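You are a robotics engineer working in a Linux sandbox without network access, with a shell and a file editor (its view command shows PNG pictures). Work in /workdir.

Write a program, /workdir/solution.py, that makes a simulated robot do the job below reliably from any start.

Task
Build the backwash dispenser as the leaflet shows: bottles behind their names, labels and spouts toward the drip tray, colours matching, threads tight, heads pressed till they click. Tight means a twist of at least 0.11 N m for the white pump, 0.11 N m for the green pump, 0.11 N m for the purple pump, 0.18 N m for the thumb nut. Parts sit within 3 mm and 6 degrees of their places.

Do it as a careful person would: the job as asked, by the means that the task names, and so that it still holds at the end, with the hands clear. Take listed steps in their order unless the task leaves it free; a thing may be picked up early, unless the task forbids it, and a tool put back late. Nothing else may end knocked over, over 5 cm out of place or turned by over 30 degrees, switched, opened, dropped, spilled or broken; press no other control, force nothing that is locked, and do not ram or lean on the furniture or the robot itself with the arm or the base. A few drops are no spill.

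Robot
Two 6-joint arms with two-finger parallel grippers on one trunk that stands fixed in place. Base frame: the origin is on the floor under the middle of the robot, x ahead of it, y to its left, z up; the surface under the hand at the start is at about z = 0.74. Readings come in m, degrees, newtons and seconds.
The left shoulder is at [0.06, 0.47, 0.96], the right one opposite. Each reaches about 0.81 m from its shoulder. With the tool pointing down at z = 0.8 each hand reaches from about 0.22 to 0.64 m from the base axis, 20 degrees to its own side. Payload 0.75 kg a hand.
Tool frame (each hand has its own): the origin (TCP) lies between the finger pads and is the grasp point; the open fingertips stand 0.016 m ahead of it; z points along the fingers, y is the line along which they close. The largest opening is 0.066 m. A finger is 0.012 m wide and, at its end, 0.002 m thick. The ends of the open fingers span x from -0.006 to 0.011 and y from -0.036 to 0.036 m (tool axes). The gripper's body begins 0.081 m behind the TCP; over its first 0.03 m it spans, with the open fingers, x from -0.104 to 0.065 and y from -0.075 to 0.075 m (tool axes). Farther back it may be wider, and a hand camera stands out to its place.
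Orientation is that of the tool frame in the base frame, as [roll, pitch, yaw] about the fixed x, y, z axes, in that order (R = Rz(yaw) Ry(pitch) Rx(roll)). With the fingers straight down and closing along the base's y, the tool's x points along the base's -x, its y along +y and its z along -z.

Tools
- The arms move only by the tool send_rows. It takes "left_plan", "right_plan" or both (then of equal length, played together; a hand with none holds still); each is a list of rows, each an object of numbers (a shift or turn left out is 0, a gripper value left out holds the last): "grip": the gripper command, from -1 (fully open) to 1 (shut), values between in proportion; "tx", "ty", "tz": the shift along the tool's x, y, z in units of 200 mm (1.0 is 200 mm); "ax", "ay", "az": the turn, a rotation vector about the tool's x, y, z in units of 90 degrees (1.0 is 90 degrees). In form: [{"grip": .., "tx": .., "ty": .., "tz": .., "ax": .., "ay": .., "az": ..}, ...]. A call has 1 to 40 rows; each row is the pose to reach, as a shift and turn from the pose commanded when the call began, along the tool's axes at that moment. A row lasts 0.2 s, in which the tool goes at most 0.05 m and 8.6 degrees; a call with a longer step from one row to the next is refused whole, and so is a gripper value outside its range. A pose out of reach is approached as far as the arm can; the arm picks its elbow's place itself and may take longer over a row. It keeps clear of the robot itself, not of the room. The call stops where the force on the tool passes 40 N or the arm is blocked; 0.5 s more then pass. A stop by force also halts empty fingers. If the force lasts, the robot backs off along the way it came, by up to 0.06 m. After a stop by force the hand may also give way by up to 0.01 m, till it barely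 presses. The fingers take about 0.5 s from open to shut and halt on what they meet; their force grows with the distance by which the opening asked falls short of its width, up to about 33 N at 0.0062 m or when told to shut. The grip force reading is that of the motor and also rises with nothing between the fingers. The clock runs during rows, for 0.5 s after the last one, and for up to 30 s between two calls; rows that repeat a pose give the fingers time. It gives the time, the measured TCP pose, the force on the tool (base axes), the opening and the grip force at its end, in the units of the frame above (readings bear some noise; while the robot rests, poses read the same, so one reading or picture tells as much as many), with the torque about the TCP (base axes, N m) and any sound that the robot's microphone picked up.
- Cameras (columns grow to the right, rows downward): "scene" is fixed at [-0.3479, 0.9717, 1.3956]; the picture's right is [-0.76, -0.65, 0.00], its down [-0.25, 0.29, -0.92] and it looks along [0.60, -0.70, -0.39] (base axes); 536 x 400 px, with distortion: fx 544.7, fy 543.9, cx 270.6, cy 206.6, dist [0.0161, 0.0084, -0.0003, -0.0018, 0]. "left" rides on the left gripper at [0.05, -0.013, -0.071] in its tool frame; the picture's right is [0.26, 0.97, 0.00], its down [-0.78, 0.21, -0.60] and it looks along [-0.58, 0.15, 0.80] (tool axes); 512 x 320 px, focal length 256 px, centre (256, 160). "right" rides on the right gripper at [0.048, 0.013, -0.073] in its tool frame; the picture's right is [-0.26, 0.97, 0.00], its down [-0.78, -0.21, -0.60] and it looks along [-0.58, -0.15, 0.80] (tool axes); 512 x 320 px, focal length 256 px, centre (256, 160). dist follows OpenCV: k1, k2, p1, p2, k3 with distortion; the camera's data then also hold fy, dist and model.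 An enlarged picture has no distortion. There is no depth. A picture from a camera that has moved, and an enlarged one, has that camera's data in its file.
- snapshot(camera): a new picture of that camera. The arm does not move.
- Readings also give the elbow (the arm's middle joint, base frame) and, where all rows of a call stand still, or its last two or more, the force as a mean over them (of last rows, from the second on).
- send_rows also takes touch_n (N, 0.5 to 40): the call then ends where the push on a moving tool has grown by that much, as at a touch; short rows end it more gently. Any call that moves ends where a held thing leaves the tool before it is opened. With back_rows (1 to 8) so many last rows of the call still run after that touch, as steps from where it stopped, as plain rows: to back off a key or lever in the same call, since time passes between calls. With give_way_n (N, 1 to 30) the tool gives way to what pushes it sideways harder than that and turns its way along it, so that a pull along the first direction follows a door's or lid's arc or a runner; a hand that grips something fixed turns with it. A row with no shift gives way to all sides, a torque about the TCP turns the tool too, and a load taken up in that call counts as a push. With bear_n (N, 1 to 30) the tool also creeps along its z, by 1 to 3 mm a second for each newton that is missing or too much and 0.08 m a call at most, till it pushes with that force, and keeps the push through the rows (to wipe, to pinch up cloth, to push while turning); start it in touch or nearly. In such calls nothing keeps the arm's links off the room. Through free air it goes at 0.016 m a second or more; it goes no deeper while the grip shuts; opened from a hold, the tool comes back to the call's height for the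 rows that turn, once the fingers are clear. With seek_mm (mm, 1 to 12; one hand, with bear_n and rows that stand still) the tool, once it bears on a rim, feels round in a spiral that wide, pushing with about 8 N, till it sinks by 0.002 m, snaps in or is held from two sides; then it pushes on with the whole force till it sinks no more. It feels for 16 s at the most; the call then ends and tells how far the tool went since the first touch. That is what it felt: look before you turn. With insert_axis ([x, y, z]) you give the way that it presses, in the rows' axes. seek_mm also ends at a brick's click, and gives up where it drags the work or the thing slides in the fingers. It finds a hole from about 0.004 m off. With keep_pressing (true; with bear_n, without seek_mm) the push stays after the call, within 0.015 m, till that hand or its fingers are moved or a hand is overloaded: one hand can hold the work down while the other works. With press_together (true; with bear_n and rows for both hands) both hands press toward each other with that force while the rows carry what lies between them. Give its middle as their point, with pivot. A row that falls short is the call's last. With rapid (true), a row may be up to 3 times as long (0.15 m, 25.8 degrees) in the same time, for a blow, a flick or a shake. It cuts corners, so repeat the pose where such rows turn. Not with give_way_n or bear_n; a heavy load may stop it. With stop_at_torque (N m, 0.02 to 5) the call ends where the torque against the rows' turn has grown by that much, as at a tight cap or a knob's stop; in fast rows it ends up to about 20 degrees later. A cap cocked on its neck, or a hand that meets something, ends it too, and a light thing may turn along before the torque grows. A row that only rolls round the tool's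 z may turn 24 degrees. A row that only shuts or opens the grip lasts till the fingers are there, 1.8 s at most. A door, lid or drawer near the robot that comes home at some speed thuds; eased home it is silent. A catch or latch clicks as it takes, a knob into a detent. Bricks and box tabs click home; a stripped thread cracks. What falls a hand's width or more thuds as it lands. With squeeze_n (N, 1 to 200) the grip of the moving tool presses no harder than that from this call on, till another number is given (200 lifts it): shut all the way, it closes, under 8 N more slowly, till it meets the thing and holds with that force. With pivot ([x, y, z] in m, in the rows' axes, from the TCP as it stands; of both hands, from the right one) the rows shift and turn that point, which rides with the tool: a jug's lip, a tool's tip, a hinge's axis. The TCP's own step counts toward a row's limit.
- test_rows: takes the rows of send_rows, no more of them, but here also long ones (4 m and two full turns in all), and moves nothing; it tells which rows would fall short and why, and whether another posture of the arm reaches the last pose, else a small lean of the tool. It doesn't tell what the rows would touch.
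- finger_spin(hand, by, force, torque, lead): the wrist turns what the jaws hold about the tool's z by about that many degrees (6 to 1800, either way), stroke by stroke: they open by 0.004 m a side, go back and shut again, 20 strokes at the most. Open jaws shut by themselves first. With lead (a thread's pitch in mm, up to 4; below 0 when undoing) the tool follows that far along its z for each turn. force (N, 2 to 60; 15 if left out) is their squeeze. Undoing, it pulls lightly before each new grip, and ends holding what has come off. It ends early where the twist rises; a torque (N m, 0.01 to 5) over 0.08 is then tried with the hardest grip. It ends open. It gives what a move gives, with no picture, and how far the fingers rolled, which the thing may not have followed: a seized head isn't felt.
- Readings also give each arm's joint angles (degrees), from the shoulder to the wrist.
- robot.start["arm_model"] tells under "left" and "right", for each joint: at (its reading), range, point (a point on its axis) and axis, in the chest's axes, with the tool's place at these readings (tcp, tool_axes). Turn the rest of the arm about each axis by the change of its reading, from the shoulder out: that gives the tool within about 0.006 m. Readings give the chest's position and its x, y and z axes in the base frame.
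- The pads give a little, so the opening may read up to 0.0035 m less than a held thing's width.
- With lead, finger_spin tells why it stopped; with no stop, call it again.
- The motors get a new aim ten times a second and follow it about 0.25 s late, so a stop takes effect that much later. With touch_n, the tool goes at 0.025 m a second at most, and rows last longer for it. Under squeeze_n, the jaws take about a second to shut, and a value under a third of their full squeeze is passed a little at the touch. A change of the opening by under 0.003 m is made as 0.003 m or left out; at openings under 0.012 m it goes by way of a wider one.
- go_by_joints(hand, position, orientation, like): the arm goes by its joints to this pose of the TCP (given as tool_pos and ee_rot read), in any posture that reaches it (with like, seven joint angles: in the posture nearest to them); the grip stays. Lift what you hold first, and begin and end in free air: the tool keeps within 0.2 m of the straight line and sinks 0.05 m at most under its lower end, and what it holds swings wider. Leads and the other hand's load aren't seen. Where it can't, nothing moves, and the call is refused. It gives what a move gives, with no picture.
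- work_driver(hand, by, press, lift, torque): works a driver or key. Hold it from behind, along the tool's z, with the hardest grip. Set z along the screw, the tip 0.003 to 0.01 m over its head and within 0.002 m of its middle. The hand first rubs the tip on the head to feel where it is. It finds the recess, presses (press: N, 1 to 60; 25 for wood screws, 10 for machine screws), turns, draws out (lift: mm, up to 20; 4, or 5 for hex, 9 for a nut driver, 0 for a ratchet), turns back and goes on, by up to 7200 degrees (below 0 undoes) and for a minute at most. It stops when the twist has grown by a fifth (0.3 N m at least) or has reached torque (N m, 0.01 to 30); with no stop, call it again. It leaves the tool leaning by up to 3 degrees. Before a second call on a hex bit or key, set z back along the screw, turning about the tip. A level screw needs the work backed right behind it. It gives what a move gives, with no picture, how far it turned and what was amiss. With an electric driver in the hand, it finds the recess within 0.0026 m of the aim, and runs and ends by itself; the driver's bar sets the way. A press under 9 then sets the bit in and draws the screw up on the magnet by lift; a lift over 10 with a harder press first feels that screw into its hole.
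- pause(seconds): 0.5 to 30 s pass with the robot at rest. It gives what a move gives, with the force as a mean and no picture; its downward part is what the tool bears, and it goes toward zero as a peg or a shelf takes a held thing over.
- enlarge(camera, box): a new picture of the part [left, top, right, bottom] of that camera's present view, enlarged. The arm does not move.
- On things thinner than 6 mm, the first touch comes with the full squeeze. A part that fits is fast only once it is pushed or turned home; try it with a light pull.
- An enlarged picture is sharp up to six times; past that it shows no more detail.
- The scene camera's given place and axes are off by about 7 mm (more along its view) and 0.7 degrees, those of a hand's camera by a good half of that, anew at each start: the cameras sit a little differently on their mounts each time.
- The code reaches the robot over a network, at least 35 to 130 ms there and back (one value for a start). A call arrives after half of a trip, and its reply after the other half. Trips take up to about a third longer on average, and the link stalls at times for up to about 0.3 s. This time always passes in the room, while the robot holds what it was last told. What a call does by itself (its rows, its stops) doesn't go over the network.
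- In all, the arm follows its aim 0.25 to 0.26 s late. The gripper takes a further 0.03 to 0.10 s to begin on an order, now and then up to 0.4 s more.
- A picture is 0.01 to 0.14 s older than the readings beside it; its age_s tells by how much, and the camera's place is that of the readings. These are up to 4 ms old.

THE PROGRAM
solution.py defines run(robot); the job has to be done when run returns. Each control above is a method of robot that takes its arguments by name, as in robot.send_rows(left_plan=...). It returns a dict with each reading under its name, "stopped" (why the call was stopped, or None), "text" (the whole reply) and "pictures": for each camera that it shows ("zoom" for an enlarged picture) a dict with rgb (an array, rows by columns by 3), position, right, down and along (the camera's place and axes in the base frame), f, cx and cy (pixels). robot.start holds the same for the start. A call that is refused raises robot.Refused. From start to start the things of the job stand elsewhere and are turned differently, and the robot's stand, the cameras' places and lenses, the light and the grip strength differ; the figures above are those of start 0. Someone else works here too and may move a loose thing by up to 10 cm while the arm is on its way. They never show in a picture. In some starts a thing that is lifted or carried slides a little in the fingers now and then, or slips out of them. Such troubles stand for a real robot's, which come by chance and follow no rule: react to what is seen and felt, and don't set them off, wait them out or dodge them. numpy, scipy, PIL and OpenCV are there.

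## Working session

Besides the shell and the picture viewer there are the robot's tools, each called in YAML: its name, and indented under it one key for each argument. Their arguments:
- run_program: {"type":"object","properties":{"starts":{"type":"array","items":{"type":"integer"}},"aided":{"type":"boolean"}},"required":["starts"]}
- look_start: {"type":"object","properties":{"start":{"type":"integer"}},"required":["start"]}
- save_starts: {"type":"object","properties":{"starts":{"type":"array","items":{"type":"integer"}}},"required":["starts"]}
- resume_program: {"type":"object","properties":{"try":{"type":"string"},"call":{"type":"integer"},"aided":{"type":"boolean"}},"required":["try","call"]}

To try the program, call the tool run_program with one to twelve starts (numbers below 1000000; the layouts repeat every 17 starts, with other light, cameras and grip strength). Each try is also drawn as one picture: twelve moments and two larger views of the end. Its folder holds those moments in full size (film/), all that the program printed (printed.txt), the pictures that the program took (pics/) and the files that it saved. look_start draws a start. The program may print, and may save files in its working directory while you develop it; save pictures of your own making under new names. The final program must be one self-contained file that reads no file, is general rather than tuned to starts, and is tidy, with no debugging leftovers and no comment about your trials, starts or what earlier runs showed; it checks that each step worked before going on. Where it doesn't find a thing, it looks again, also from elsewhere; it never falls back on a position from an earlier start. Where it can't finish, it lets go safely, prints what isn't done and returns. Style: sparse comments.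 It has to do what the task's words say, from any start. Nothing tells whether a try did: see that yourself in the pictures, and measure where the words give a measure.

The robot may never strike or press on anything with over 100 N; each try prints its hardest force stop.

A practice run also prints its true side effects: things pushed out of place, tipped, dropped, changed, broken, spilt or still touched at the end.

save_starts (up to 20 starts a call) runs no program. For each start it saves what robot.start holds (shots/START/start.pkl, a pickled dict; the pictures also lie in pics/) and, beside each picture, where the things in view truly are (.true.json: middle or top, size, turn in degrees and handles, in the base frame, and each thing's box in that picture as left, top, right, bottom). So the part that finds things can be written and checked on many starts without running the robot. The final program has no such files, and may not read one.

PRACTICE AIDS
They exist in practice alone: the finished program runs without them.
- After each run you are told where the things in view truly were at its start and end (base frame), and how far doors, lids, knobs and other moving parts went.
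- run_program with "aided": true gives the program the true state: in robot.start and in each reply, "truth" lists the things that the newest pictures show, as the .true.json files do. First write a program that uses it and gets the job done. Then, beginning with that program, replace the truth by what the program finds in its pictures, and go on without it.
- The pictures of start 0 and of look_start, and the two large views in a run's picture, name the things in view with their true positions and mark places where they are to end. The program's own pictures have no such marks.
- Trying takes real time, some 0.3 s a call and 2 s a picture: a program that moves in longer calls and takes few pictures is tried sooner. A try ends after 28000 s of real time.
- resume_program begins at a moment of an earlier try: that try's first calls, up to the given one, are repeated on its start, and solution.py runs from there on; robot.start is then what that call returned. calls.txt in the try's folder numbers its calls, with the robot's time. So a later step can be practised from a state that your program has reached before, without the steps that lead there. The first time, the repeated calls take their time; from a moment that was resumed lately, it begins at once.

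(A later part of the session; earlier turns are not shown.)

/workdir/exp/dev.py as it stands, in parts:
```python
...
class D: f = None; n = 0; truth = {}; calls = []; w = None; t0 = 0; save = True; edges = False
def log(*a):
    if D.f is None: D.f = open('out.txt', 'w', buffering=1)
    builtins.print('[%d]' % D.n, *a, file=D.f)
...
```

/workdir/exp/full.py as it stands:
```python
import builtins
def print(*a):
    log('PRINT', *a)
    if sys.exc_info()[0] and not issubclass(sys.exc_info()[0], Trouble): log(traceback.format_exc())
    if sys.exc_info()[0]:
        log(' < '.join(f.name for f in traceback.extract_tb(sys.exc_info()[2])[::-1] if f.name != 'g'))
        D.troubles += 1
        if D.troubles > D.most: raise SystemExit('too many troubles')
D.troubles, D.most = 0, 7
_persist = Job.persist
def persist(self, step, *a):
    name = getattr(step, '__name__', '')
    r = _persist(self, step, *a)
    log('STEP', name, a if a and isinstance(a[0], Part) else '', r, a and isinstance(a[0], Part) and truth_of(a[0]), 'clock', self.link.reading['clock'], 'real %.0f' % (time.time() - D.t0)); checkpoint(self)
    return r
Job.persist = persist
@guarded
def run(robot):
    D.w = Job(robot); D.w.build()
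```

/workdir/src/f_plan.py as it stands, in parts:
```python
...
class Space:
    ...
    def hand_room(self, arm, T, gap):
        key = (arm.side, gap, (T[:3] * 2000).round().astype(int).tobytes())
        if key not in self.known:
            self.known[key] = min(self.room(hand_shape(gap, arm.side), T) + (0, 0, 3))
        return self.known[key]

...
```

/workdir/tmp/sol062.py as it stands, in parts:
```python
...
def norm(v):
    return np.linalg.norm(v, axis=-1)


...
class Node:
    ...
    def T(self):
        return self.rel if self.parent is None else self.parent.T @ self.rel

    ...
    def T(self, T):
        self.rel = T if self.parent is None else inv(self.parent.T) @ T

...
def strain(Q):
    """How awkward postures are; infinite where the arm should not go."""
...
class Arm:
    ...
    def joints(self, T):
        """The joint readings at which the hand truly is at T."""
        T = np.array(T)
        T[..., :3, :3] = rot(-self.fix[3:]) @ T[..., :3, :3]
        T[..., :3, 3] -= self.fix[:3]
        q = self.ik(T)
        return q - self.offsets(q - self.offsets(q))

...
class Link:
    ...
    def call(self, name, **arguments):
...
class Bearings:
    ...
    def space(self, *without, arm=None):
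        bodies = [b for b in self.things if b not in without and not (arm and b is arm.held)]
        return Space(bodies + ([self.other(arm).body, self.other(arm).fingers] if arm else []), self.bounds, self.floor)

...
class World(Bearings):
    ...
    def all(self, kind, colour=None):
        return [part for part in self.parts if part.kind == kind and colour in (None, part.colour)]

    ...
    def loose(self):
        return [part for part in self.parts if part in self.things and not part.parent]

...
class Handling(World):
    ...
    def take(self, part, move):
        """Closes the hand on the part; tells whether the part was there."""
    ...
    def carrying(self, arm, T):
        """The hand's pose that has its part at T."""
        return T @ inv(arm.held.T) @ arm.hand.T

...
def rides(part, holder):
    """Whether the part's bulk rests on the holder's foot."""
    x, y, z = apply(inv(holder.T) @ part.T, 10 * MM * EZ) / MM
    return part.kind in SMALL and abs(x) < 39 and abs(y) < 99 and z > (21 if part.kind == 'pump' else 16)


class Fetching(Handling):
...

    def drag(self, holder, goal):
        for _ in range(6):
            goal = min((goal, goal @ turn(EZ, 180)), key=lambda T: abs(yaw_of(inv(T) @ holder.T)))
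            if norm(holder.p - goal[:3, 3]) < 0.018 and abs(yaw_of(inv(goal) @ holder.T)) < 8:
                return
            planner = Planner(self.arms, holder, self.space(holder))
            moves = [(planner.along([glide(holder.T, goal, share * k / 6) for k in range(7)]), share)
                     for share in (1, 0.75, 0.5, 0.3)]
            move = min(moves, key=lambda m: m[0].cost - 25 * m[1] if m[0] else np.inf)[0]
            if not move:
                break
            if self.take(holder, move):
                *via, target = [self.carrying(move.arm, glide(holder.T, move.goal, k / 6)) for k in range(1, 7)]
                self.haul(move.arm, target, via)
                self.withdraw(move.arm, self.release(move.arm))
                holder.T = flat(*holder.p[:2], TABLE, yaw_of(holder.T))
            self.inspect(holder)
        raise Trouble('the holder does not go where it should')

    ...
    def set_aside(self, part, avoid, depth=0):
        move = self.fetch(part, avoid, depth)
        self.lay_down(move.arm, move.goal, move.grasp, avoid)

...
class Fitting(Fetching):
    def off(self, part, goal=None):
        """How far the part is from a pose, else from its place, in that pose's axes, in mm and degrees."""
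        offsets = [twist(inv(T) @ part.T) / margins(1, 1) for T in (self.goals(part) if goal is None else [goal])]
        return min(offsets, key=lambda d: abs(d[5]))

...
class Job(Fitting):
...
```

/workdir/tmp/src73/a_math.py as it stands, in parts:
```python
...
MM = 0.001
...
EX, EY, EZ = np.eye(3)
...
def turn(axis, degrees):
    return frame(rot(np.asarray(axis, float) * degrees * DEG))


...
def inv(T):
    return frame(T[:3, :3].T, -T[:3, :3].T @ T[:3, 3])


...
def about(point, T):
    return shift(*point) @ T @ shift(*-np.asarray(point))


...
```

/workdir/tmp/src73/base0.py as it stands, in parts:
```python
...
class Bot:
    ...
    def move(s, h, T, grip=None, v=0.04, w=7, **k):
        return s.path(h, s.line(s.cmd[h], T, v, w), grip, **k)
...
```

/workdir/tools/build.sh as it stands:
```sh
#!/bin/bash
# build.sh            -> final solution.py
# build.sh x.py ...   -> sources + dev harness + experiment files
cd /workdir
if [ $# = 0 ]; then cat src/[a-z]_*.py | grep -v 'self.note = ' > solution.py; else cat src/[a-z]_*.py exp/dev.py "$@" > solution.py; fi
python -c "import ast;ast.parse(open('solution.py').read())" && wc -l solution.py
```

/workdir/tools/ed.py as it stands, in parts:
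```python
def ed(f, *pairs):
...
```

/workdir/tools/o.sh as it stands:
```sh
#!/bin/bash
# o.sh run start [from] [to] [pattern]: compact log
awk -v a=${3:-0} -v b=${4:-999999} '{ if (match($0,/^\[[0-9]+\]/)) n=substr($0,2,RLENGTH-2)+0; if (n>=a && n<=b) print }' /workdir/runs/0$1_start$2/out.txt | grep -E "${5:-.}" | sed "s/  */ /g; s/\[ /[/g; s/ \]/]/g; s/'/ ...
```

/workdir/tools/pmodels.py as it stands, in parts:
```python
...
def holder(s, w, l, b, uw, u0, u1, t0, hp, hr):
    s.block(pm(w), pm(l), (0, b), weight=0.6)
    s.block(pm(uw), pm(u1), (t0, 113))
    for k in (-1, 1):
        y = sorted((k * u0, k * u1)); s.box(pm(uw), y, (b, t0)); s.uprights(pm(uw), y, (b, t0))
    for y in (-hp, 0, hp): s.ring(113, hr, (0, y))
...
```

```bash
cd /workdir && cat > exp/rider.py <<'EOF'
# practice only: fetches the pumps that ride on the holder
D.most = 3
def peek(w, what):
    r = w.link.call('snapshot', camera='scene'); T = {t['name']: t for t in r.get('truth') or []}
    h = T.get('pump holder')
    log('PEEK', what, h and (h['centre'], h['yaw'], h['tilt']), [(n[0], t['centre'], t['yaw'], t['tilt']) for n, t in T.items() if n.endswith(' pump') and h and norm(np.subtract(t['centre'], h['centre'])[:2]) < .22])
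_haul2 = Handling.haul
def haul(w, arm, *a, **k):
    peek(w, 'gripped'); _haul2(w, arm, *a, **k); peek(w, 'hauled')
Handling.haul = haul
def get(w, part):
    peek(w, 'start'); w.set_aside(part, ()); peek(w, 'end'); log('PRINT got', part)
def agenda(w):
    yield 'finding', w.explore
    for p in w.all('pump'):
        if rides(p, w.all('holder')[0]): yield 'rider', lambda p=p: get(w, p)
Job.agenda = agenda
Job.return_holder = lambda w: None
EOF
tools/build.sh exp/spies.py exp/full.py exp/rider.py
```

```text
3106 solution.py
```

run_program:
  starts: [1,18,35,52,69,86,103,120,137,341]
  aided: true

```text
start 1: the program ran to its end; ended at 415 s after 261 calls; force stops 0; side effects: none; picture: runs/064_start1/film.png
truly, at the start (base frame, m): shampoo refill bottle middle [0.517, 0.447, 0.802], turned -103.0 degrees; conditioner refill bottle middle [0.425, 0.418, 0.802], turned -135.0 degrees; toner refill bottle middle [0.468, 0.328, 0.802], turned -51.0 degrees; locking bar middle [0.606, 0.432, 0.758], turned -86.0 degrees; drip tray middle [0.444, -0.038, 0.749], turned -86.0 degrees; drip grid middle [0.394, 0.212, 0.755], turned -84.0 degrees; white pump middle [0.421, -0.258, 0.752], turned -41.0 degrees; white pump head middle [0.587, -0.234, 0.749], turned -75.0 degrees; green pump middle [0.442, 0.061, 0.761], turned -6.0 degrees; green pump head middle [0.568, -0.397, 0.749], turned 81.0 degrees; purple pump middle [0.741, -0.227, 0.759], turned -81.0 degrees; purple pump head middle [0.596, -0.179, 0.749], turned -99.0 degrees; thumb nut middle [0.469, -0.178, 0.748], turned 158.0 degrees; thumb nut middle [0.47, -0.368, 0.748], turned -144.0 degrees; pump holder middle [0.702, -0.184, 0.796], turned -86.0 degrees; dispenser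 stand middle [0.588, 0.102, 0.804], turned -88.0 degrees
truly, at the end (base frame, m): shampoo refill bottle middle [0.517, 0.447, 0.802], turned -103.0 degrees; conditioner refill bottle middle [0.425, 0.418, 0.802], turned -135.0 degrees; toner refill bottle middle [0.468, 0.328, 0.802], turned -51.0 degrees; locking bar middle [0.606, 0.432, 0.758], turned -86.0 degrees; drip tray middle [0.444, -0.038, 0.749], turned -86.0 degrees; drip grid middle [0.394, 0.212, 0.755], turned -84.0 degrees; white pump middle [0.421, -0.258, 0.752], turned -41.0 degrees; white pump head middle [0.363, 0.041, 0.749], turned -29.0 degrees; green pump middle [0.442, 0.061, 0.761], turned -6.0 degrees; green pump head middle [0.362, -0.119, 0.749], turned -178.0 degrees; purple pump middle [0.622, -0.379, 0.752], turned -137.0 degrees; purple pump head middle [0.596, -0.179, 0.749], turned -99.0 degrees; thumb nut middle [0.469, -0.178, 0.748], turned 158.0 degrees; thumb nut middle [0.47, -0.368, 0.748], turned -144.0 degrees

start 18: the program ran to its end; ended at 314 s after 187 calls; force stops 0; side effects: none; picture: runs/064_start18/film.png
truly, at the start (base frame, m): shampoo refill bottle middle [0.517, 0.447, 0.802], turned -103.0 degrees; conditioner refill bottle middle [0.425, 0.418, 0.802], turned -135.0 degrees; toner refill bottle middle [0.468, 0.329, 0.802], turned -51.0 degrees; locking bar middle [0.606, 0.432, 0.758], turned -86.0 degrees; drip tray middle [0.444, -0.038, 0.749], turned -86.0 degrees; drip grid middle [0.394, 0.212, 0.755], turned -84.0 degrees; white pump middle [0.421, -0.257, 0.752], turned -41.0 degrees; white pump head middle [0.587, -0.234, 0.749], turned -75.0 degrees; green pump middle [0.442, 0.061, 0.761], turned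 -6.0 degrees; green pump head middle [0.568, -0.397, 0.749], turned 81.0 degrees; purple pump middle [0.742, -0.227, 0.759], turned -81.0 degrees; purple pump head middle [0.596, -0.179, 0.749], turned -99.0 degrees; thumb nut middle [0.469, -0.178, 0.748], turned 158.0 degrees; thumb nut middle [0.47, -0.368, 0.748], turned -144.0 degrees; dispenser stand middle [0.588, 0.102, 0.804], turned -88.0 degrees; bar rest middle [0.606, 0.432, 0.747], turned -86.0 degrees
truly, at the end (base frame, m): shampoo refill bottle middle [0.517, 0.447, 0.802], turned -103.0 degrees; conditioner refill bottle middle [0.425, 0.418, 0.802], turned -135.0 degrees; toner refill bottle middle [0.468, 0.329, 0.802], turned -51.0 degrees; locking bar middle [0.606, 0.432, 0.758], turned -86.0 degrees; drip tray middle [0.444, -0.038, 0.749], turned -86.0 degrees; drip grid middle [0.394, 0.212, 0.755], turned -84.0 degrees; white pump middle [0.421, -0.257, 0.752], turned -41.0 degrees; white pump head middle [0.587, -0.234, 0.749], turned -75.0 degrees; green pump middle [0.442, 0.061, 0.761], turned -6.0 degrees; green pump head middle [0.568, -0.397, 0.749], turned 81.0 degrees; purple pump middle [0.559, -0.086, 0.755], turned 2.0 degrees; purple pump head middle [0.596, -0.179, 0.749], turned -99.0 degrees; thumb nut middle [0.469, -0.178, 0.748], turned 158.0 degrees; thumb nut middle [0.47, -0.368, 0.748], turned -144.0 degrees

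start 35: the program ran to its end; ended at 351 s after 215 calls; force stops 0; side effects: none; picture: runs/064_start35/film.png
truly, at the start (base frame, m): shampoo refill bottle middle [0.517, 0.447, 0.802], turned -103.0 degrees; conditioner refill bottle middle [0.425, 0.418, 0.802], turned -135.0 degrees; toner refill bottle middle [0.468, 0.329, 0.802], turned -51.0 degrees; locking bar middle [0.606, 0.432, 0.758], turned -86.0 degrees; drip tray middle [0.444, -0.038, 0.749], turned -86.0 degrees; drip grid middle [0.394, 0.212, 0.755], turned -84.0 degrees; white pump middle [0.421, -0.257, 0.752], turned -41.0 degrees; white pump head middle [0.587, -0.234, 0.749], turned -75.0 degrees; green pump middle [0.442, 0.061, 0.761], turned -6.0 degrees; green pump head middle [0.568, -0.397, 0.749], turned 81.0 degrees; purple pump middle [0.742, -0.227, 0.759], turned -81.0 degrees; purple pump head middle [0.596, -0.179, 0.749], turned -99.0 degrees; thumb nut middle [0.469, -0.178, 0.748], turned 158.0 degrees; thumb nut middle [0.47, -0.368, 0.748], turned -144.0 degrees; dispenser stand middle [0.588, 0.102, 0.804], turned -88.0 degrees
truly, at the end (base frame, m): shampoo refill bottle middle [0.517, 0.447, 0.802], turned -103.0 degrees; conditioner refill bottle middle [0.425, 0.418, 0.802], turned -135.0 degrees; toner refill bottle middle [0.468, 0.329, 0.802], turned -51.0 degrees; locking bar middle [0.606, 0.432, 0.758], turned -86.0 degrees; drip tray middle [0.444, -0.038, 0.749], turned -86.0 degrees; drip grid middle [0.394, 0.212, 0.755], turned -84.0 degrees; white pump middle [0.421, -0.257, 0.752], turned -41.0 degrees; white pump head middle [0.587, -0.234, 0.749], turned -75.0 degrees; green pump middle [0.442, 0.061, 0.761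], turned -6.0 degrees; green pump head middle [0.568, -0.397, 0.749], turned 81.0 degrees; purple pump middle [0.556, -0.085, 0.752], turned 8.0 degrees; purple pump head middle [0.596, -0.179, 0.749], turned -99.0 degrees; thumb nut middle [0.469, -0.178, 0.748], turned 158.0 degrees; thumb nut middle [0.47, -0.368, 0.748], turned -144.0 degrees

start 52: the program ran to its end; ended at 491 s after 298 calls; force stops 0; side effects: none; picture: runs/064_start52/film.png
truly, at the start (base frame, m): shampoo refill bottle middle [0.517, 0.447, 0.802], turned -103.0 degrees; conditioner refill bottle middle [0.425, 0.418, 0.802], turned -135.0 degrees; toner refill bottle middle [0.468, 0.329, 0.802], turned -51.0 degrees; locking bar middle [0.606, 0.432, 0.758], turned -86.0 degrees; drip tray middle [0.444, -0.038, 0.749], turned -86.0 degrees; drip grid middle [0.394, 0.212, 0.755], turned -84.0 degrees; white pump middle [0.421, -0.257, 0.752], turned -41.0 degrees; white pump head middle [0.587, -0.234, 0.749], turned -75.0 degrees; green pump middle [0.442, 0.061, 0.761], turned -6.0 degrees; green pump head middle [0.568, -0.397, 0.749], turned 81.0 degrees; purple pump middle [0.742, -0.227, 0.759], turned -81.0 degrees; purple pump head middle [0.596, -0.179, 0.749], turned -99.0 degrees; thumb nut middle [0.469, -0.178, 0.748], turned 158.0 degrees; thumb nut middle [0.47, -0.368, 0.748], turned -144.0 degrees; dispenser stand middle [0.588, 0.102, 0.804], turned -88.0 degrees
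truly, at the end (base frame, m): shampoo refill bottle middle [0.517, 0.447, 0.802], turned -103.0 degrees; conditioner refill bottle middle [0.425, 0.418, 0.802], turned -135.0 degrees; toner refill bottle middle [0.468, 0.329, 0.802], turned -51.0 degrees; locking bar middle [0.606, 0.432, 0.758], turned -86.0 degrees; drip tray middle [0.444, -0.038, 0.749], turned -86.0 degrees; drip grid middle [0.394, 0.212, 0.755], turned -84.0 degrees; white pump middle [0.421, -0.257, 0.752], turned -41.0 degrees; white pump head middle [0.587, -0.234, 0.749], turned -75.0 degrees; green pump middle [0.442, 0.061, 0.761], turned -6.0 degrees; green pump head middle [0.568, -0.397, 0.749], turned 81.0 degrees; purple pump middle [0.355, -0.377, 0.747], turned -145.0 degrees; purple pump head middle [0.596, -0.179, 0.749], turned -99.0 degrees; thumb nut middle [0.469, -0.178, 0.748], turned 158.0 degrees; thumb nut middle [0.47, -0.368, 0.748], turned -144.0 degrees

start 69: the program ran to its end; ended at 331 s after 195 calls; force stops 0; side effects: none; picture: runs/064_start69/film.png
truly, at the start (base frame, m): shampoo refill bottle middle [0.517, 0.447, 0.802], turned -103.0 degrees; conditioner refill bottle middle [0.425, 0.418, 0.802], turned -135.0 degrees; toner refill bottle middle [0.468, 0.328, 0.802], turned -51.0 degrees; locking bar middle [0.606, 0.432, 0.758], turned -86.0 degrees; drip tray middle [0.444, -0.038, 0.749], turned -86.0 degrees; drip grid middle [0.394, 0.212, 0.755], turned -84.0 degrees; white pump middle [0.421, -0.258, 0.752], turned -41.0 degrees; white pump head middle [0.587, -0.234, 0.749], turned -75.0 degrees; green pump middle [0.442, 0.061, 0.761], turned -6.0 degrees; green pump head middle [0.568, -0.397,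 0.749], turned 81.0 degrees; purple pump middle [0.741, -0.227, 0.759], turned -81.0 degrees; purple pump head middle [0.596, -0.179, 0.749], turned -99.0 degrees; thumb nut middle [0.469, -0.178, 0.748], turned 158.0 degrees; thumb nut middle [0.47, -0.368, 0.748], turned -144.0 degrees; dispenser stand middle [0.588, 0.102, 0.804], turned -88.0 degrees; pump holder middle [0.702, -0.184, 0.796], turned -86.0 degrees
truly, at the end (base frame, m): shampoo refill bottle middle [0.517, 0.447, 0.802], turned -103.0 degrees; conditioner refill bottle middle [0.425, 0.418, 0.802], turned -135.0 degrees; toner refill bottle middle [0.468, 0.328, 0.802], turned -51.0 degrees; locking bar middle [0.606, 0.432, 0.758], turned -86.0 degrees; drip tray middle [0.444, -0.038, 0.749], turned -86.0 degrees; drip grid middle [0.394, 0.212, 0.755], turned -84.0 degrees; white pump middle [0.421, -0.258, 0.752], turned -41.0 degrees; white pump head middle [0.587, -0.234, 0.749], turned -75.0 degrees; green pump middle [0.442, 0.061, 0.761], turned -6.0 degrees; green pump head middle [0.376, -0.022, 0.749], turned -178.0 degrees; purple pump middle [0.59, -0.097, 0.755], turned -17.0 degrees; purple pump head middle [0.596, -0.179, 0.749], turned -99.0 degrees; thumb nut middle [0.469, -0.178, 0.748], turned 158.0 degrees; thumb nut middle [0.47, -0.368, 0.748], turned -144.0 degrees

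start 86: the program ran to its end; ended at 309 s after 191 calls; force stops 0; side effects: none; picture: runs/064_start86/film.png
truly, at the start (base frame, m): shampoo refill bottle middle [0.517, 0.447, 0.802], turned -103.0 degrees; conditioner refill bottle middle [0.425, 0.418, 0.802], turned -135.0 degrees; toner refill bottle middle [0.468, 0.328, 0.802], turned -51.0 degrees; locking bar middle [0.606, 0.432, 0.758], turned -86.0 degrees; drip tray middle [0.444, -0.038, 0.749], turned -86.0 degrees; drip grid middle [0.394, 0.212, 0.755], turned -84.0 degrees; white pump middle [0.421, -0.258, 0.752], turned -41.0 degrees; white pump head middle [0.587, -0.234, 0.749], turned -75.0 degrees; green pump middle [0.442, 0.061, 0.761], turned -6.0 degrees; green pump head middle [0.568, -0.397, 0.749], turned 81.0 degrees; purple pump middle [0.741, -0.227, 0.759], turned -81.0 degrees; purple pump head middle [0.596, -0.179, 0.749], turned -99.0 degrees; thumb nut middle [0.469, -0.178, 0.748], turned 158.0 degrees; thumb nut middle [0.47, -0.368, 0.748], turned -144.0 degrees; pump holder middle [0.702, -0.184, 0.796], turned -86.0 degrees; dispenser stand middle [0.588, 0.102, 0.804], turned -88.0 degrees
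truly, at the end (base frame, m): shampoo refill bottle middle [0.517, 0.447, 0.802], turned -103.0 degrees; conditioner refill bottle middle [0.425, 0.418, 0.802], turned -135.0 degrees; toner refill bottle middle [0.468, 0.328, 0.802], turned -51.0 degrees; locking bar middle [0.606, 0.432, 0.758], turned -86.0 degrees; drip tray middle [0.444, -0.038, 0.749], turned -86.0 degrees; drip grid middle [0.394, 0.212, 0.755], turned -84.0 degrees; white pump middle [0.421, -0.258, 0.752], turned -41.0 degrees; white pump head middle [0.587, -0.234, 0.749], turned -75.0 degrees; green pump middle [0.442, 0.061, 0.761], turned -6.0 degrees; green pump head middle [0.568, -0.397, 0.749], turned 81.0 degrees; purple pump middle [0.561, -0.085, 0.752], turned 1.0 degrees; purple pump head middle [0.596, -0.179, 0.749], turned -99.0 degrees; thumb nut middle [0.469, -0.178, 0.748], turned 158.0 degrees; thumb nut middle [0.47, -0.368, 0.748], turned -144.0 degrees

start 103: the program ran to its end; ended at 286 s after 182 calls; force stops 0; side effects: none; picture: runs/064_start103/film.png
truly, at the start (base frame, m): shampoo refill bottle middle [0.517, 0.447, 0.802], turned -103.0 degrees; conditioner refill bottle middle [0.425, 0.418, 0.802], turned -135.0 degrees; toner refill bottle middle [0.468, 0.328, 0.802], turned -51.0 degrees; locking bar middle [0.606, 0.432, 0.758], turned -86.0 degrees; drip tray middle [0.444, -0.038, 0.749], turned -86.0 degrees; drip grid middle [0.394, 0.212, 0.755], turned -84.0 degrees; white pump middle [0.421, -0.258, 0.752], turned -41.0 degrees; white pump head middle [0.587, -0.234, 0.749], turned -75.0 degrees; green pump middle [0.442, 0.061, 0.761], turned -6.0 degrees; green pump head middle [0.568, -0.397, 0.749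], turned 81.0 degrees; purple pump middle [0.741, -0.227, 0.759], turned -81.0 degrees; purple pump head middle [0.596, -0.179, 0.749], turned -99.0 degrees; thumb nut middle [0.469, -0.178, 0.748], turned 158.0 degrees; thumb nut middle [0.47, -0.368, 0.748], turned -144.0 degrees
truly, at the end (base frame, m): shampoo refill bottle middle [0.517, 0.447, 0.802], turned -103.0 degrees; conditioner refill bottle middle [0.425, 0.418, 0.802], turned -135.0 degrees; toner refill bottle middle [0.468, 0.328, 0.802], turned -51.0 degrees; locking bar middle [0.606, 0.432, 0.758], turned -86.0 degrees; drip tray middle [0.444, -0.038, 0.749], turned -86.0 degrees; drip grid middle [0.394, 0.212, 0.755], turned -84.0 degrees; white pump middle [0.421, -0.258, 0.752], turned -41.0 degrees; white pump head middle [0.587, -0.234, 0.749], turned -75.0 degrees; green pump middle [0.442, 0.061, 0.761], turned -6.0 degrees; green pump head middle [0.568, -0.397, 0.749], turned 81.0 degrees; purple pump middle [0.812, -0.283, 0.752], turned 155.0 degrees; purple pump head middle [0.596, -0.179, 0.749], turned -99.0 degrees; thumb nut middle [0.469, -0.178, 0.748], turned 158.0 degrees; thumb nut middle [0.47, -0.368, 0.748], turned -144.0 degrees; pump holder middle [0.72, -0.19, 0.796], turned -137.0 degrees; dispenser stand middle [0.588, 0.102, 0.804], turned -88.0 degrees
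SystemExit: too many troubles

start 120: the program ran to its end; ended at 375 s after 235 calls; force stops 0; side effects: none; picture: runs/064_start120/film.png
truly, at the start (base frame, m): shampoo refill bottle middle [0.517, 0.447, 0.802], turned -103.0 degrees; conditioner refill bottle middle [0.425, 0.418, 0.802], turned -135.0 degrees; toner refill bottle middle [0.468, 0.329, 0.802], turned -51.0 degrees; locking bar middle [0.606, 0.432, 0.758], turned -86.0 degrees; drip tray middle [0.444, -0.038, 0.749], turned -86.0 degrees; drip grid middle [0.394, 0.212, 0.755], turned -84.0 degrees; white pump middle [0.421, -0.257, 0.752], turned -41.0 degrees; white pump head middle [0.587, -0.234, 0.749], turned -75.0 degrees; green pump middle [0.442, 0.061, 0.761], turned -6.0 degrees; green pump head middle [0.568, -0.397, 0.749], turned 81.0 degrees; purple pump middle [0.742, -0.227, 0.759], turned -81.0 degrees; purple pump head middle [0.596, -0.179, 0.749], turned -99.0 degrees; thumb nut middle [0.469, -0.178, 0.748], turned 158.0 degrees; thumb nut middle [0.47, -0.368, 0.748], turned -144.0 degrees; dispenser stand middle [0.588, 0.102, 0.804], turned -88.0 degrees; pump holder middle [0.702, -0.184, 0.796], turned -86.0 degrees
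truly, at the end (base frame, m): shampoo refill bottle middle [0.517, 0.447, 0.802], turned -103.0 degrees; conditioner refill bottle middle [0.425, 0.418, 0.802], turned -135.0 degrees; toner refill bottle middle [0.468, 0.329, 0.802], turned -51.0 degrees; locking bar middle [0.606, 0.432, 0.758], turned -86.0 degrees; drip tray middle [0.444, -0.038, 0.749], turned -86.0 degrees; drip grid middle [0.394, 0.212, 0.755], turned -84.0 degrees; white pump middle [0.421, -0.257, 0.752], turned -41.0 degrees; white pump head middle [0.364, 0.04, 0.749], turned -28.0 degrees; green pump middle [0.442, 0.061, 0.761], turned -6.0 degrees; green pump head middle [0.568, -0.397, 0.749], turned 81.0 degrees; purple pump middle [0.407, -0.137, 0.752], turned -138.0 degrees; purple pump head middle [0.596, -0.179, 0.749], turned -99.0 degrees; thumb nut middle [0.469, -0.178, 0.748], turned 158.0 degrees; thumb nut middle [0.47, -0.368, 0.748], turned -144.0 degrees

start 137: the program ran to its end; ended at 400 s after 239 calls; force stops 0; side effects: none; picture: runs/064_start137/film.png
truly, at the start (base frame, m): shampoo refill bottle middle [0.517, 0.447, 0.802], turned -103.0 degrees; conditioner refill bottle middle [0.425, 0.418, 0.802], turned -135.0 degrees; toner refill bottle middle [0.468, 0.328, 0.802], turned -51.0 degrees; locking bar middle [0.606, 0.432, 0.758], turned -86.0 degrees; drip tray middle [0.444, -0.038, 0.749], turned -86.0 degrees; drip grid middle [0.394, 0.212, 0.755], turned -84.0 degrees; white pump middle [0.421, -0.258, 0.752], turned -41.0 degrees; white pump head middle [0.587, -0.234, 0.749], turned -75.0 degrees; green pump middle [0.442, 0.061, 0.761], turned -6.0 degrees; green pump head middle [0.568, -0.397,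 0.749], turned 81.0 degrees; purple pump middle [0.741, -0.227, 0.759], turned -81.0 degrees; purple pump head middle [0.596, -0.179, 0.749], turned -99.0 degrees; thumb nut middle [0.469, -0.178, 0.748], turned 158.0 degrees; thumb nut middle [0.47, -0.368, 0.748], turned -144.0 degrees; dispenser stand middle [0.588, 0.102, 0.804], turned -88.0 degrees
truly, at the end (base frame, m): shampoo refill bottle middle [0.517, 0.447, 0.802], turned -103.0 degrees; conditioner refill bottle middle [0.425, 0.418, 0.802], turned -135.0 degrees; toner refill bottle middle [0.468, 0.328, 0.802], turned -51.0 degrees; locking bar middle [0.606, 0.432, 0.758], turned -86.0 degrees; drip tray middle [0.444, -0.038, 0.749], turned -86.0 degrees; drip grid middle [0.394, 0.212, 0.755], turned -84.0 degrees; white pump middle [0.421, -0.258, 0.752], turned -41.0 degrees; white pump head middle [0.375, -0.024, 0.749], turned -177.0 degrees; green pump middle [0.442, 0.061, 0.761], turned -6.0 degrees; green pump head middle [0.568, -0.397, 0.749], turned 81.0 degrees; purple pump middle [0.358, -0.377, 0.755], turned -149.0 degrees; purple pump head middle [0.596, -0.179, 0.749], turned -99.0 degrees; thumb nut middle [0.469, -0.178, 0.748], turned 158.0 degrees; thumb nut middle [0.47, -0.368, 0.748], turned -144.0 degrees

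start 341: the program ran to its end; ended at 327 s after 185 calls; force stops 0; side effects: none; picture: runs/064_start341/film.png
truly, at the start (base frame, m): shampoo refill bottle middle [0.517, 0.447, 0.802], turned -103.0 degrees; conditioner refill bottle middle [0.425, 0.418, 0.802], turned -135.0 degrees; toner refill bottle middle [0.468, 0.329, 0.802], turned -51.0 degrees; locking bar middle [0.606, 0.432, 0.758], turned -86.0 degrees; drip tray middle [0.444, -0.038, 0.749], turned -86.0 degrees; drip grid middle [0.394, 0.212, 0.755], turned -84.0 degrees; white pump middle [0.421, -0.257, 0.752], turned -41.0 degrees; white pump head middle [0.587, -0.234, 0.749], turned -75.0 degrees; green pump middle [0.442, 0.061, 0.761], turned -6.0 degrees; green pump head middle [0.568, -0.397, 0.749], turned 81.0 degrees; purple pump middle [0.742, -0.227, 0.759], turned -81.0 degrees; purple pump head middle [0.596, -0.179, 0.749], turned -99.0 degrees; thumb nut middle [0.469, -0.178, 0.748], turned 158.0 degrees; thumb nut middle [0.47, -0.368, 0.748], turned -144.0 degrees; dispenser stand middle [0.588, 0.102, 0.804], turned -88.0 degrees; pump holder middle [0.702, -0.184, 0.796], turned -86.0 degrees
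truly, at the end (base frame, m): shampoo refill bottle middle [0.517, 0.447, 0.802], turned -103.0 degrees; conditioner refill bottle middle [0.425, 0.418, 0.802], turned -135.0 degrees; toner refill bottle middle [0.468, 0.329, 0.802], turned -51.0 degrees; locking bar middle [0.606, 0.432, 0.758], turned -86.0 degrees; drip tray middle [0.444, -0.038, 0.749], turned -86.0 degrees; drip grid middle [0.394, 0.212, 0.755], turned -84.0 degrees; white pump middle [0.421, -0.257, 0.752], turned -41.0 degrees; white pump head middle [0.587, -0.234, 0.749], turned -75.0 degrees; green pump middle [0.442, 0.061, 0.761], turned -6.0 degrees; green pump head middle [0.568, -0.397, 0.749], turned 81.0 degrees; purple pump middle [0.398, -0.13, 0.755], turned -60.0 degrees; purple pump head middle [0.596, -0.179, 0.749], turned -99.0 degrees; thumb nut middle [0.469, -0.178, 0.748], turned 158.0 degrees; thumb nut middle [0.47, -0.368, 0.748], turned -144.0 degrees
```

```bash
cd /workdir; for s in 1 18 35 52 69 86 103 120 137 341; do echo "== $s"; W=150 tools/o.sh 64 $s 0 99999 "PEEK (grip|haul)|PRINT T|Error" | sed 's/PEEK //; s/0\.\([0-9][0-9]\)/\1/g'; done
```

```text
== 1
[140] gripped ([702, -185, 796], -86.0, 0) [(p, [742, -227, 759], -82.0, 76)]
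[143] hauled ([688, -181, 796], -104.0, 0) [(p, [725, -233, 759], -76.0, 76)]
[181] gripped ([688, -181, 796], -104.0, 0) [(p, [725, -233, 759], -76.0, 76)]
[185] hauled ([621, -0.3, 796], -129.0, 0) [(w, [421, -258, 752], -41.0, 82), (p, [696, -343, 752], -90.0, 82)]
[222] gripped ([621, -0.3, 796], -129.0, 0) [(w, [421, -258, 752], -41.0, 82), (p, [696, -343, 752], -90.0, 82)]
[226] hauled ([714, -149, 796], -114.0, 0) [(p, [698, -364, 752], -141.0, 82)]
== 18
[124] gripped ([702, -184, 796], -86.0, 0) [(p, [742, -227, 759], -82.0, 76)]
[127] hauled ([691, -181, 796], -105.0, 0) [(p, [727, -234, 759], -78.0, 76)]
[149] gripped ([691, -181, 796], -105.0, 0) [(p, [727, -234, 759], -78.0, 76)]
[154] hauled ([638, -291, 796], -127.0, 0) [(w, [421, -257, 752], -41.0, 82), (p, [699, -34, 757], -25.0, 78)]
== 35
[147] gripped ([702, -184, 796], -86.0, 0) [(p, [742, -226, 759], -82.0, 76)]
[150] hauled ([691, -181, 796], -104.0, 0) [(p, [727, -234, 759], -77.0, 76)]
[173] gripped ([691, -181, 796], -104.0, 0) [(p, [727, -234, 759], -77.0, 76)]
[177] hauled ([637, -291, 796], -125.0, 0) [(w, [421, -257, 752], -41.0, 82), (p, [701, -336, 757], -20.0, 78)]
== 52
[231] gripped ([702, -184, 796], -86.0, 0) [(p, [741, -226, 759], -82.0, 76)]
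[234] hauled ([689, -182, 796], -104.0, 0) [(p, [726, -235, 759], -77.0, 76)]
[256] gripped ([69, -182, 796], -104.0, 0) [(p, [726, -235, 759], -77.0, 76)]
[260] hauled ([638, -288, 796], -125.0, 0) [(w, [421, -257, 752], -41.0, 82), (p, [701, -335, 757], -20.0, 78)]
== 69
[111] gripped ([702, -184, 796], -86.0, 0) [(p, [742, -226, 759], -82.0, 76)]
[114] hauled ([69, -182, 796], -104.0, 0) [(p, [726, -235, 759], -77.0, 76)]
[153] gripped ([69, -182, 796], -104.0, 0) [(p, [726, -235, 759], -77.0, 76)]
[157] hauled ([625, -303, 796], -129.0, 0) [(w, [421, -258, 752], -41.0, 82), (p, [694, -347, 757], 2.0, 78)]
== 86
[129] gripped ([702, -185, 796], -86.0, 0) [(p, [741, -227, 759], -82.0, 76)]
[132] hauled ([693, -181, 796], -105.0, 0) [(p, [728, -234, 759], -79.0, 76)]
[155] gripped ([693, -181, 796], -105.0, 0) [(p, [728, -234, 759], -79.0, 76)]
[159] hauled ([64, -289, 796], -126.0, 0) [(p, [701, -338, 757], -24.0, 78)]
== 103
[125] gripped ([702, -184, 796], -86.0, 0) [(p, [741, -227, 759], -82.0, 76)]
[128] hauled ([698, -184, 796], -95.0, 0) [(p, [736, -232, 759], -81.0, 76)]
[146] gripped ([698, -185, 796], -95.0, 0) [(p, [735, -232, 759], -81.0, 76)]
[149] hauled ([712, -186, 796], -120.0, 0) [(p, [734, -246, 759], -91.0, 76)]
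[162] gripped ([713, -185, 796], -120.0, 0) [(p, [791, -266, 756], 148.0, 88)]
[166] hauled ([72, -19, 797], -137.0, 0) [(p, [812, -283, 752], 155.0, 82)]
[171] PRINT Trouble: the holder does not go where it should.
[180] PRINT Trouble: the purple pump is out of reach.
[181] PRINT Trouble: the purple pump is out of reach.
[182] PRINT Trouble: the purple pump is out of reach.
== 120
[135] gripped ([702, -184, 796], -86.0, 0) [(p, [742, -226, 759], -82.0, 76)]
[138] hauled ([698, -183, 796], -95.0, 0) [(p, [736, -231, 759], -81.0, 76)]
[171] gripped ([698, -183, 796], -95.0, 0) [(p, [736, -231, 759], -81.0, 76)]
[174] hauled ([684, -178, 796], -113.0, 0) [(p, [717, -235, 759], -75.0, 76)]
[196] gripped ([684, -177, 796], -113.0, 0) [(p, [718, -234, 759], -70.0, 76)]
[201] hauled ([617, -278, 796], -134.0, 0) [(w, [421, -257, 752], -41.0, 82), (p, [682, -335, 752], -109.0, 82)]
== 137
[150] gripped ([702, -185, 796], -86.0, 0) [(p, [741, -227, 759], -82.0, 76)]
[155] hauled ([687, -181, 796], -105.0, 0) [(p, [723, -234, 759], -78.0, 76)]
[201] gripped ([687, -181, 796], -105.0, 0) [(p, [723, -234, 759], -78.0, 76)]
[205] hauled ([633, -283, 796], -126.0, 0) [(w, [421, -258, 752], -41.0, 82), (p, [694, -333, 757], -28.0, 78)]
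== 341
[122] gripped ([703, -184, 796], -86.0, 0) [(p, [742, -226, 759], -82.0, 76)]
[125] hauled ([69, -18, 796], -104.0, 0) [(p, [726, -233, 759], -78.0, 76)]
[148] gripped ([69, -18, 796], -104.0, 0) [(p, [726, -233, 759], -78.0, 76)]
[152] hauled ([638, -286, 796], -125.0, 0) [(w, [421, -257, 752], -41.0, 82), (p, [697, -337, 757], -35.0, 77)]
```

```bash
cd /workdir && cat > tmp/ed74.py <<'EOF'
from ed import ed
ed('j', '''            if self.take(holder, move):
                *via, target''', '''            if self.take(holder, move):
                self.roll_in(move.arm, holder)
                *via, target''',
'''    def drag(self, holder, goal):
''', '''    def roll_in(self, arm, holder):
        """Tips the holder for a moment if a pump lies so near the far edge of its foot that it could roll off."""
        level, far = arm.hand.T, np.sign(holder.T[:3, 0] @ (holder.p - arm.shoulder))
        if any(b.kind == 'pump' and rides(b, holder) and far * (inv(holder.T) @ b.T)[0, 3] > 24 * MM for b in self.loose()):
            tipped = self.carrying(arm, holder.T @ about(-far * 35 * MM * EX, turn(EY, -far * 12)))
            if strain(arm.joints(tipped)) < np.inf and self.space(holder).hand_room(arm, tipped, int(arm.gap)) > 2:
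                arm.slide(tipped, 0.2, free=False, rest=4)
                arm.slide(level, 0.1, free=False)

    def drag(self, holder, goal):
''')
EOF
PYTHONPATH=tools python3 tmp/ed74.py && cat >> exp/rider.py <<'EOF'
_slide = Arm.slide
def slide(a, T, speed=.25, via=(), **k):
    r = _slide(a, T, speed, via, **k)
    if k.get('rest') == 4 and a.held: peek(D.w, 'tipped %s' % a.force)
    return r
Arm.slide = slide
EOF
grep -n "def loose" -A4 src/*.py; grep -n "def about" -A4 src/a_math.py; tools/build.sh exp/spies.py exp/full.py exp/rider.py
```

```text
src/h_find.py:39:def looseness(part):
src/h_find.py-40-    spin = 0.01 if part.kind in ROUND else 5
src/h_find.py-41-    return spread(4, (5, 5, spin)) if part.kind == 'pump' or part.fallen else spread((4, 4, 0.2), (0.1, 0.1, spin))
src/h_find.py-42-
src/h_find.py-43-
--
src/h_find.py:78:    def loose(self):
src/h_find.py-79-        return [part for part in self.parts if part in self.things and not part.parent]
src/h_find.py-80-
src/h_find.py-81-    def assembly(self):
src/h_find.py-82-        return [b for b in self.things if self.stand in b.chain()]
97:def about(point, T):
98-    return shift(*point) @ T @ shift(*-np.asarray(point))
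99-
100-
101-def between(A, B, s):
3122 solution.py
```

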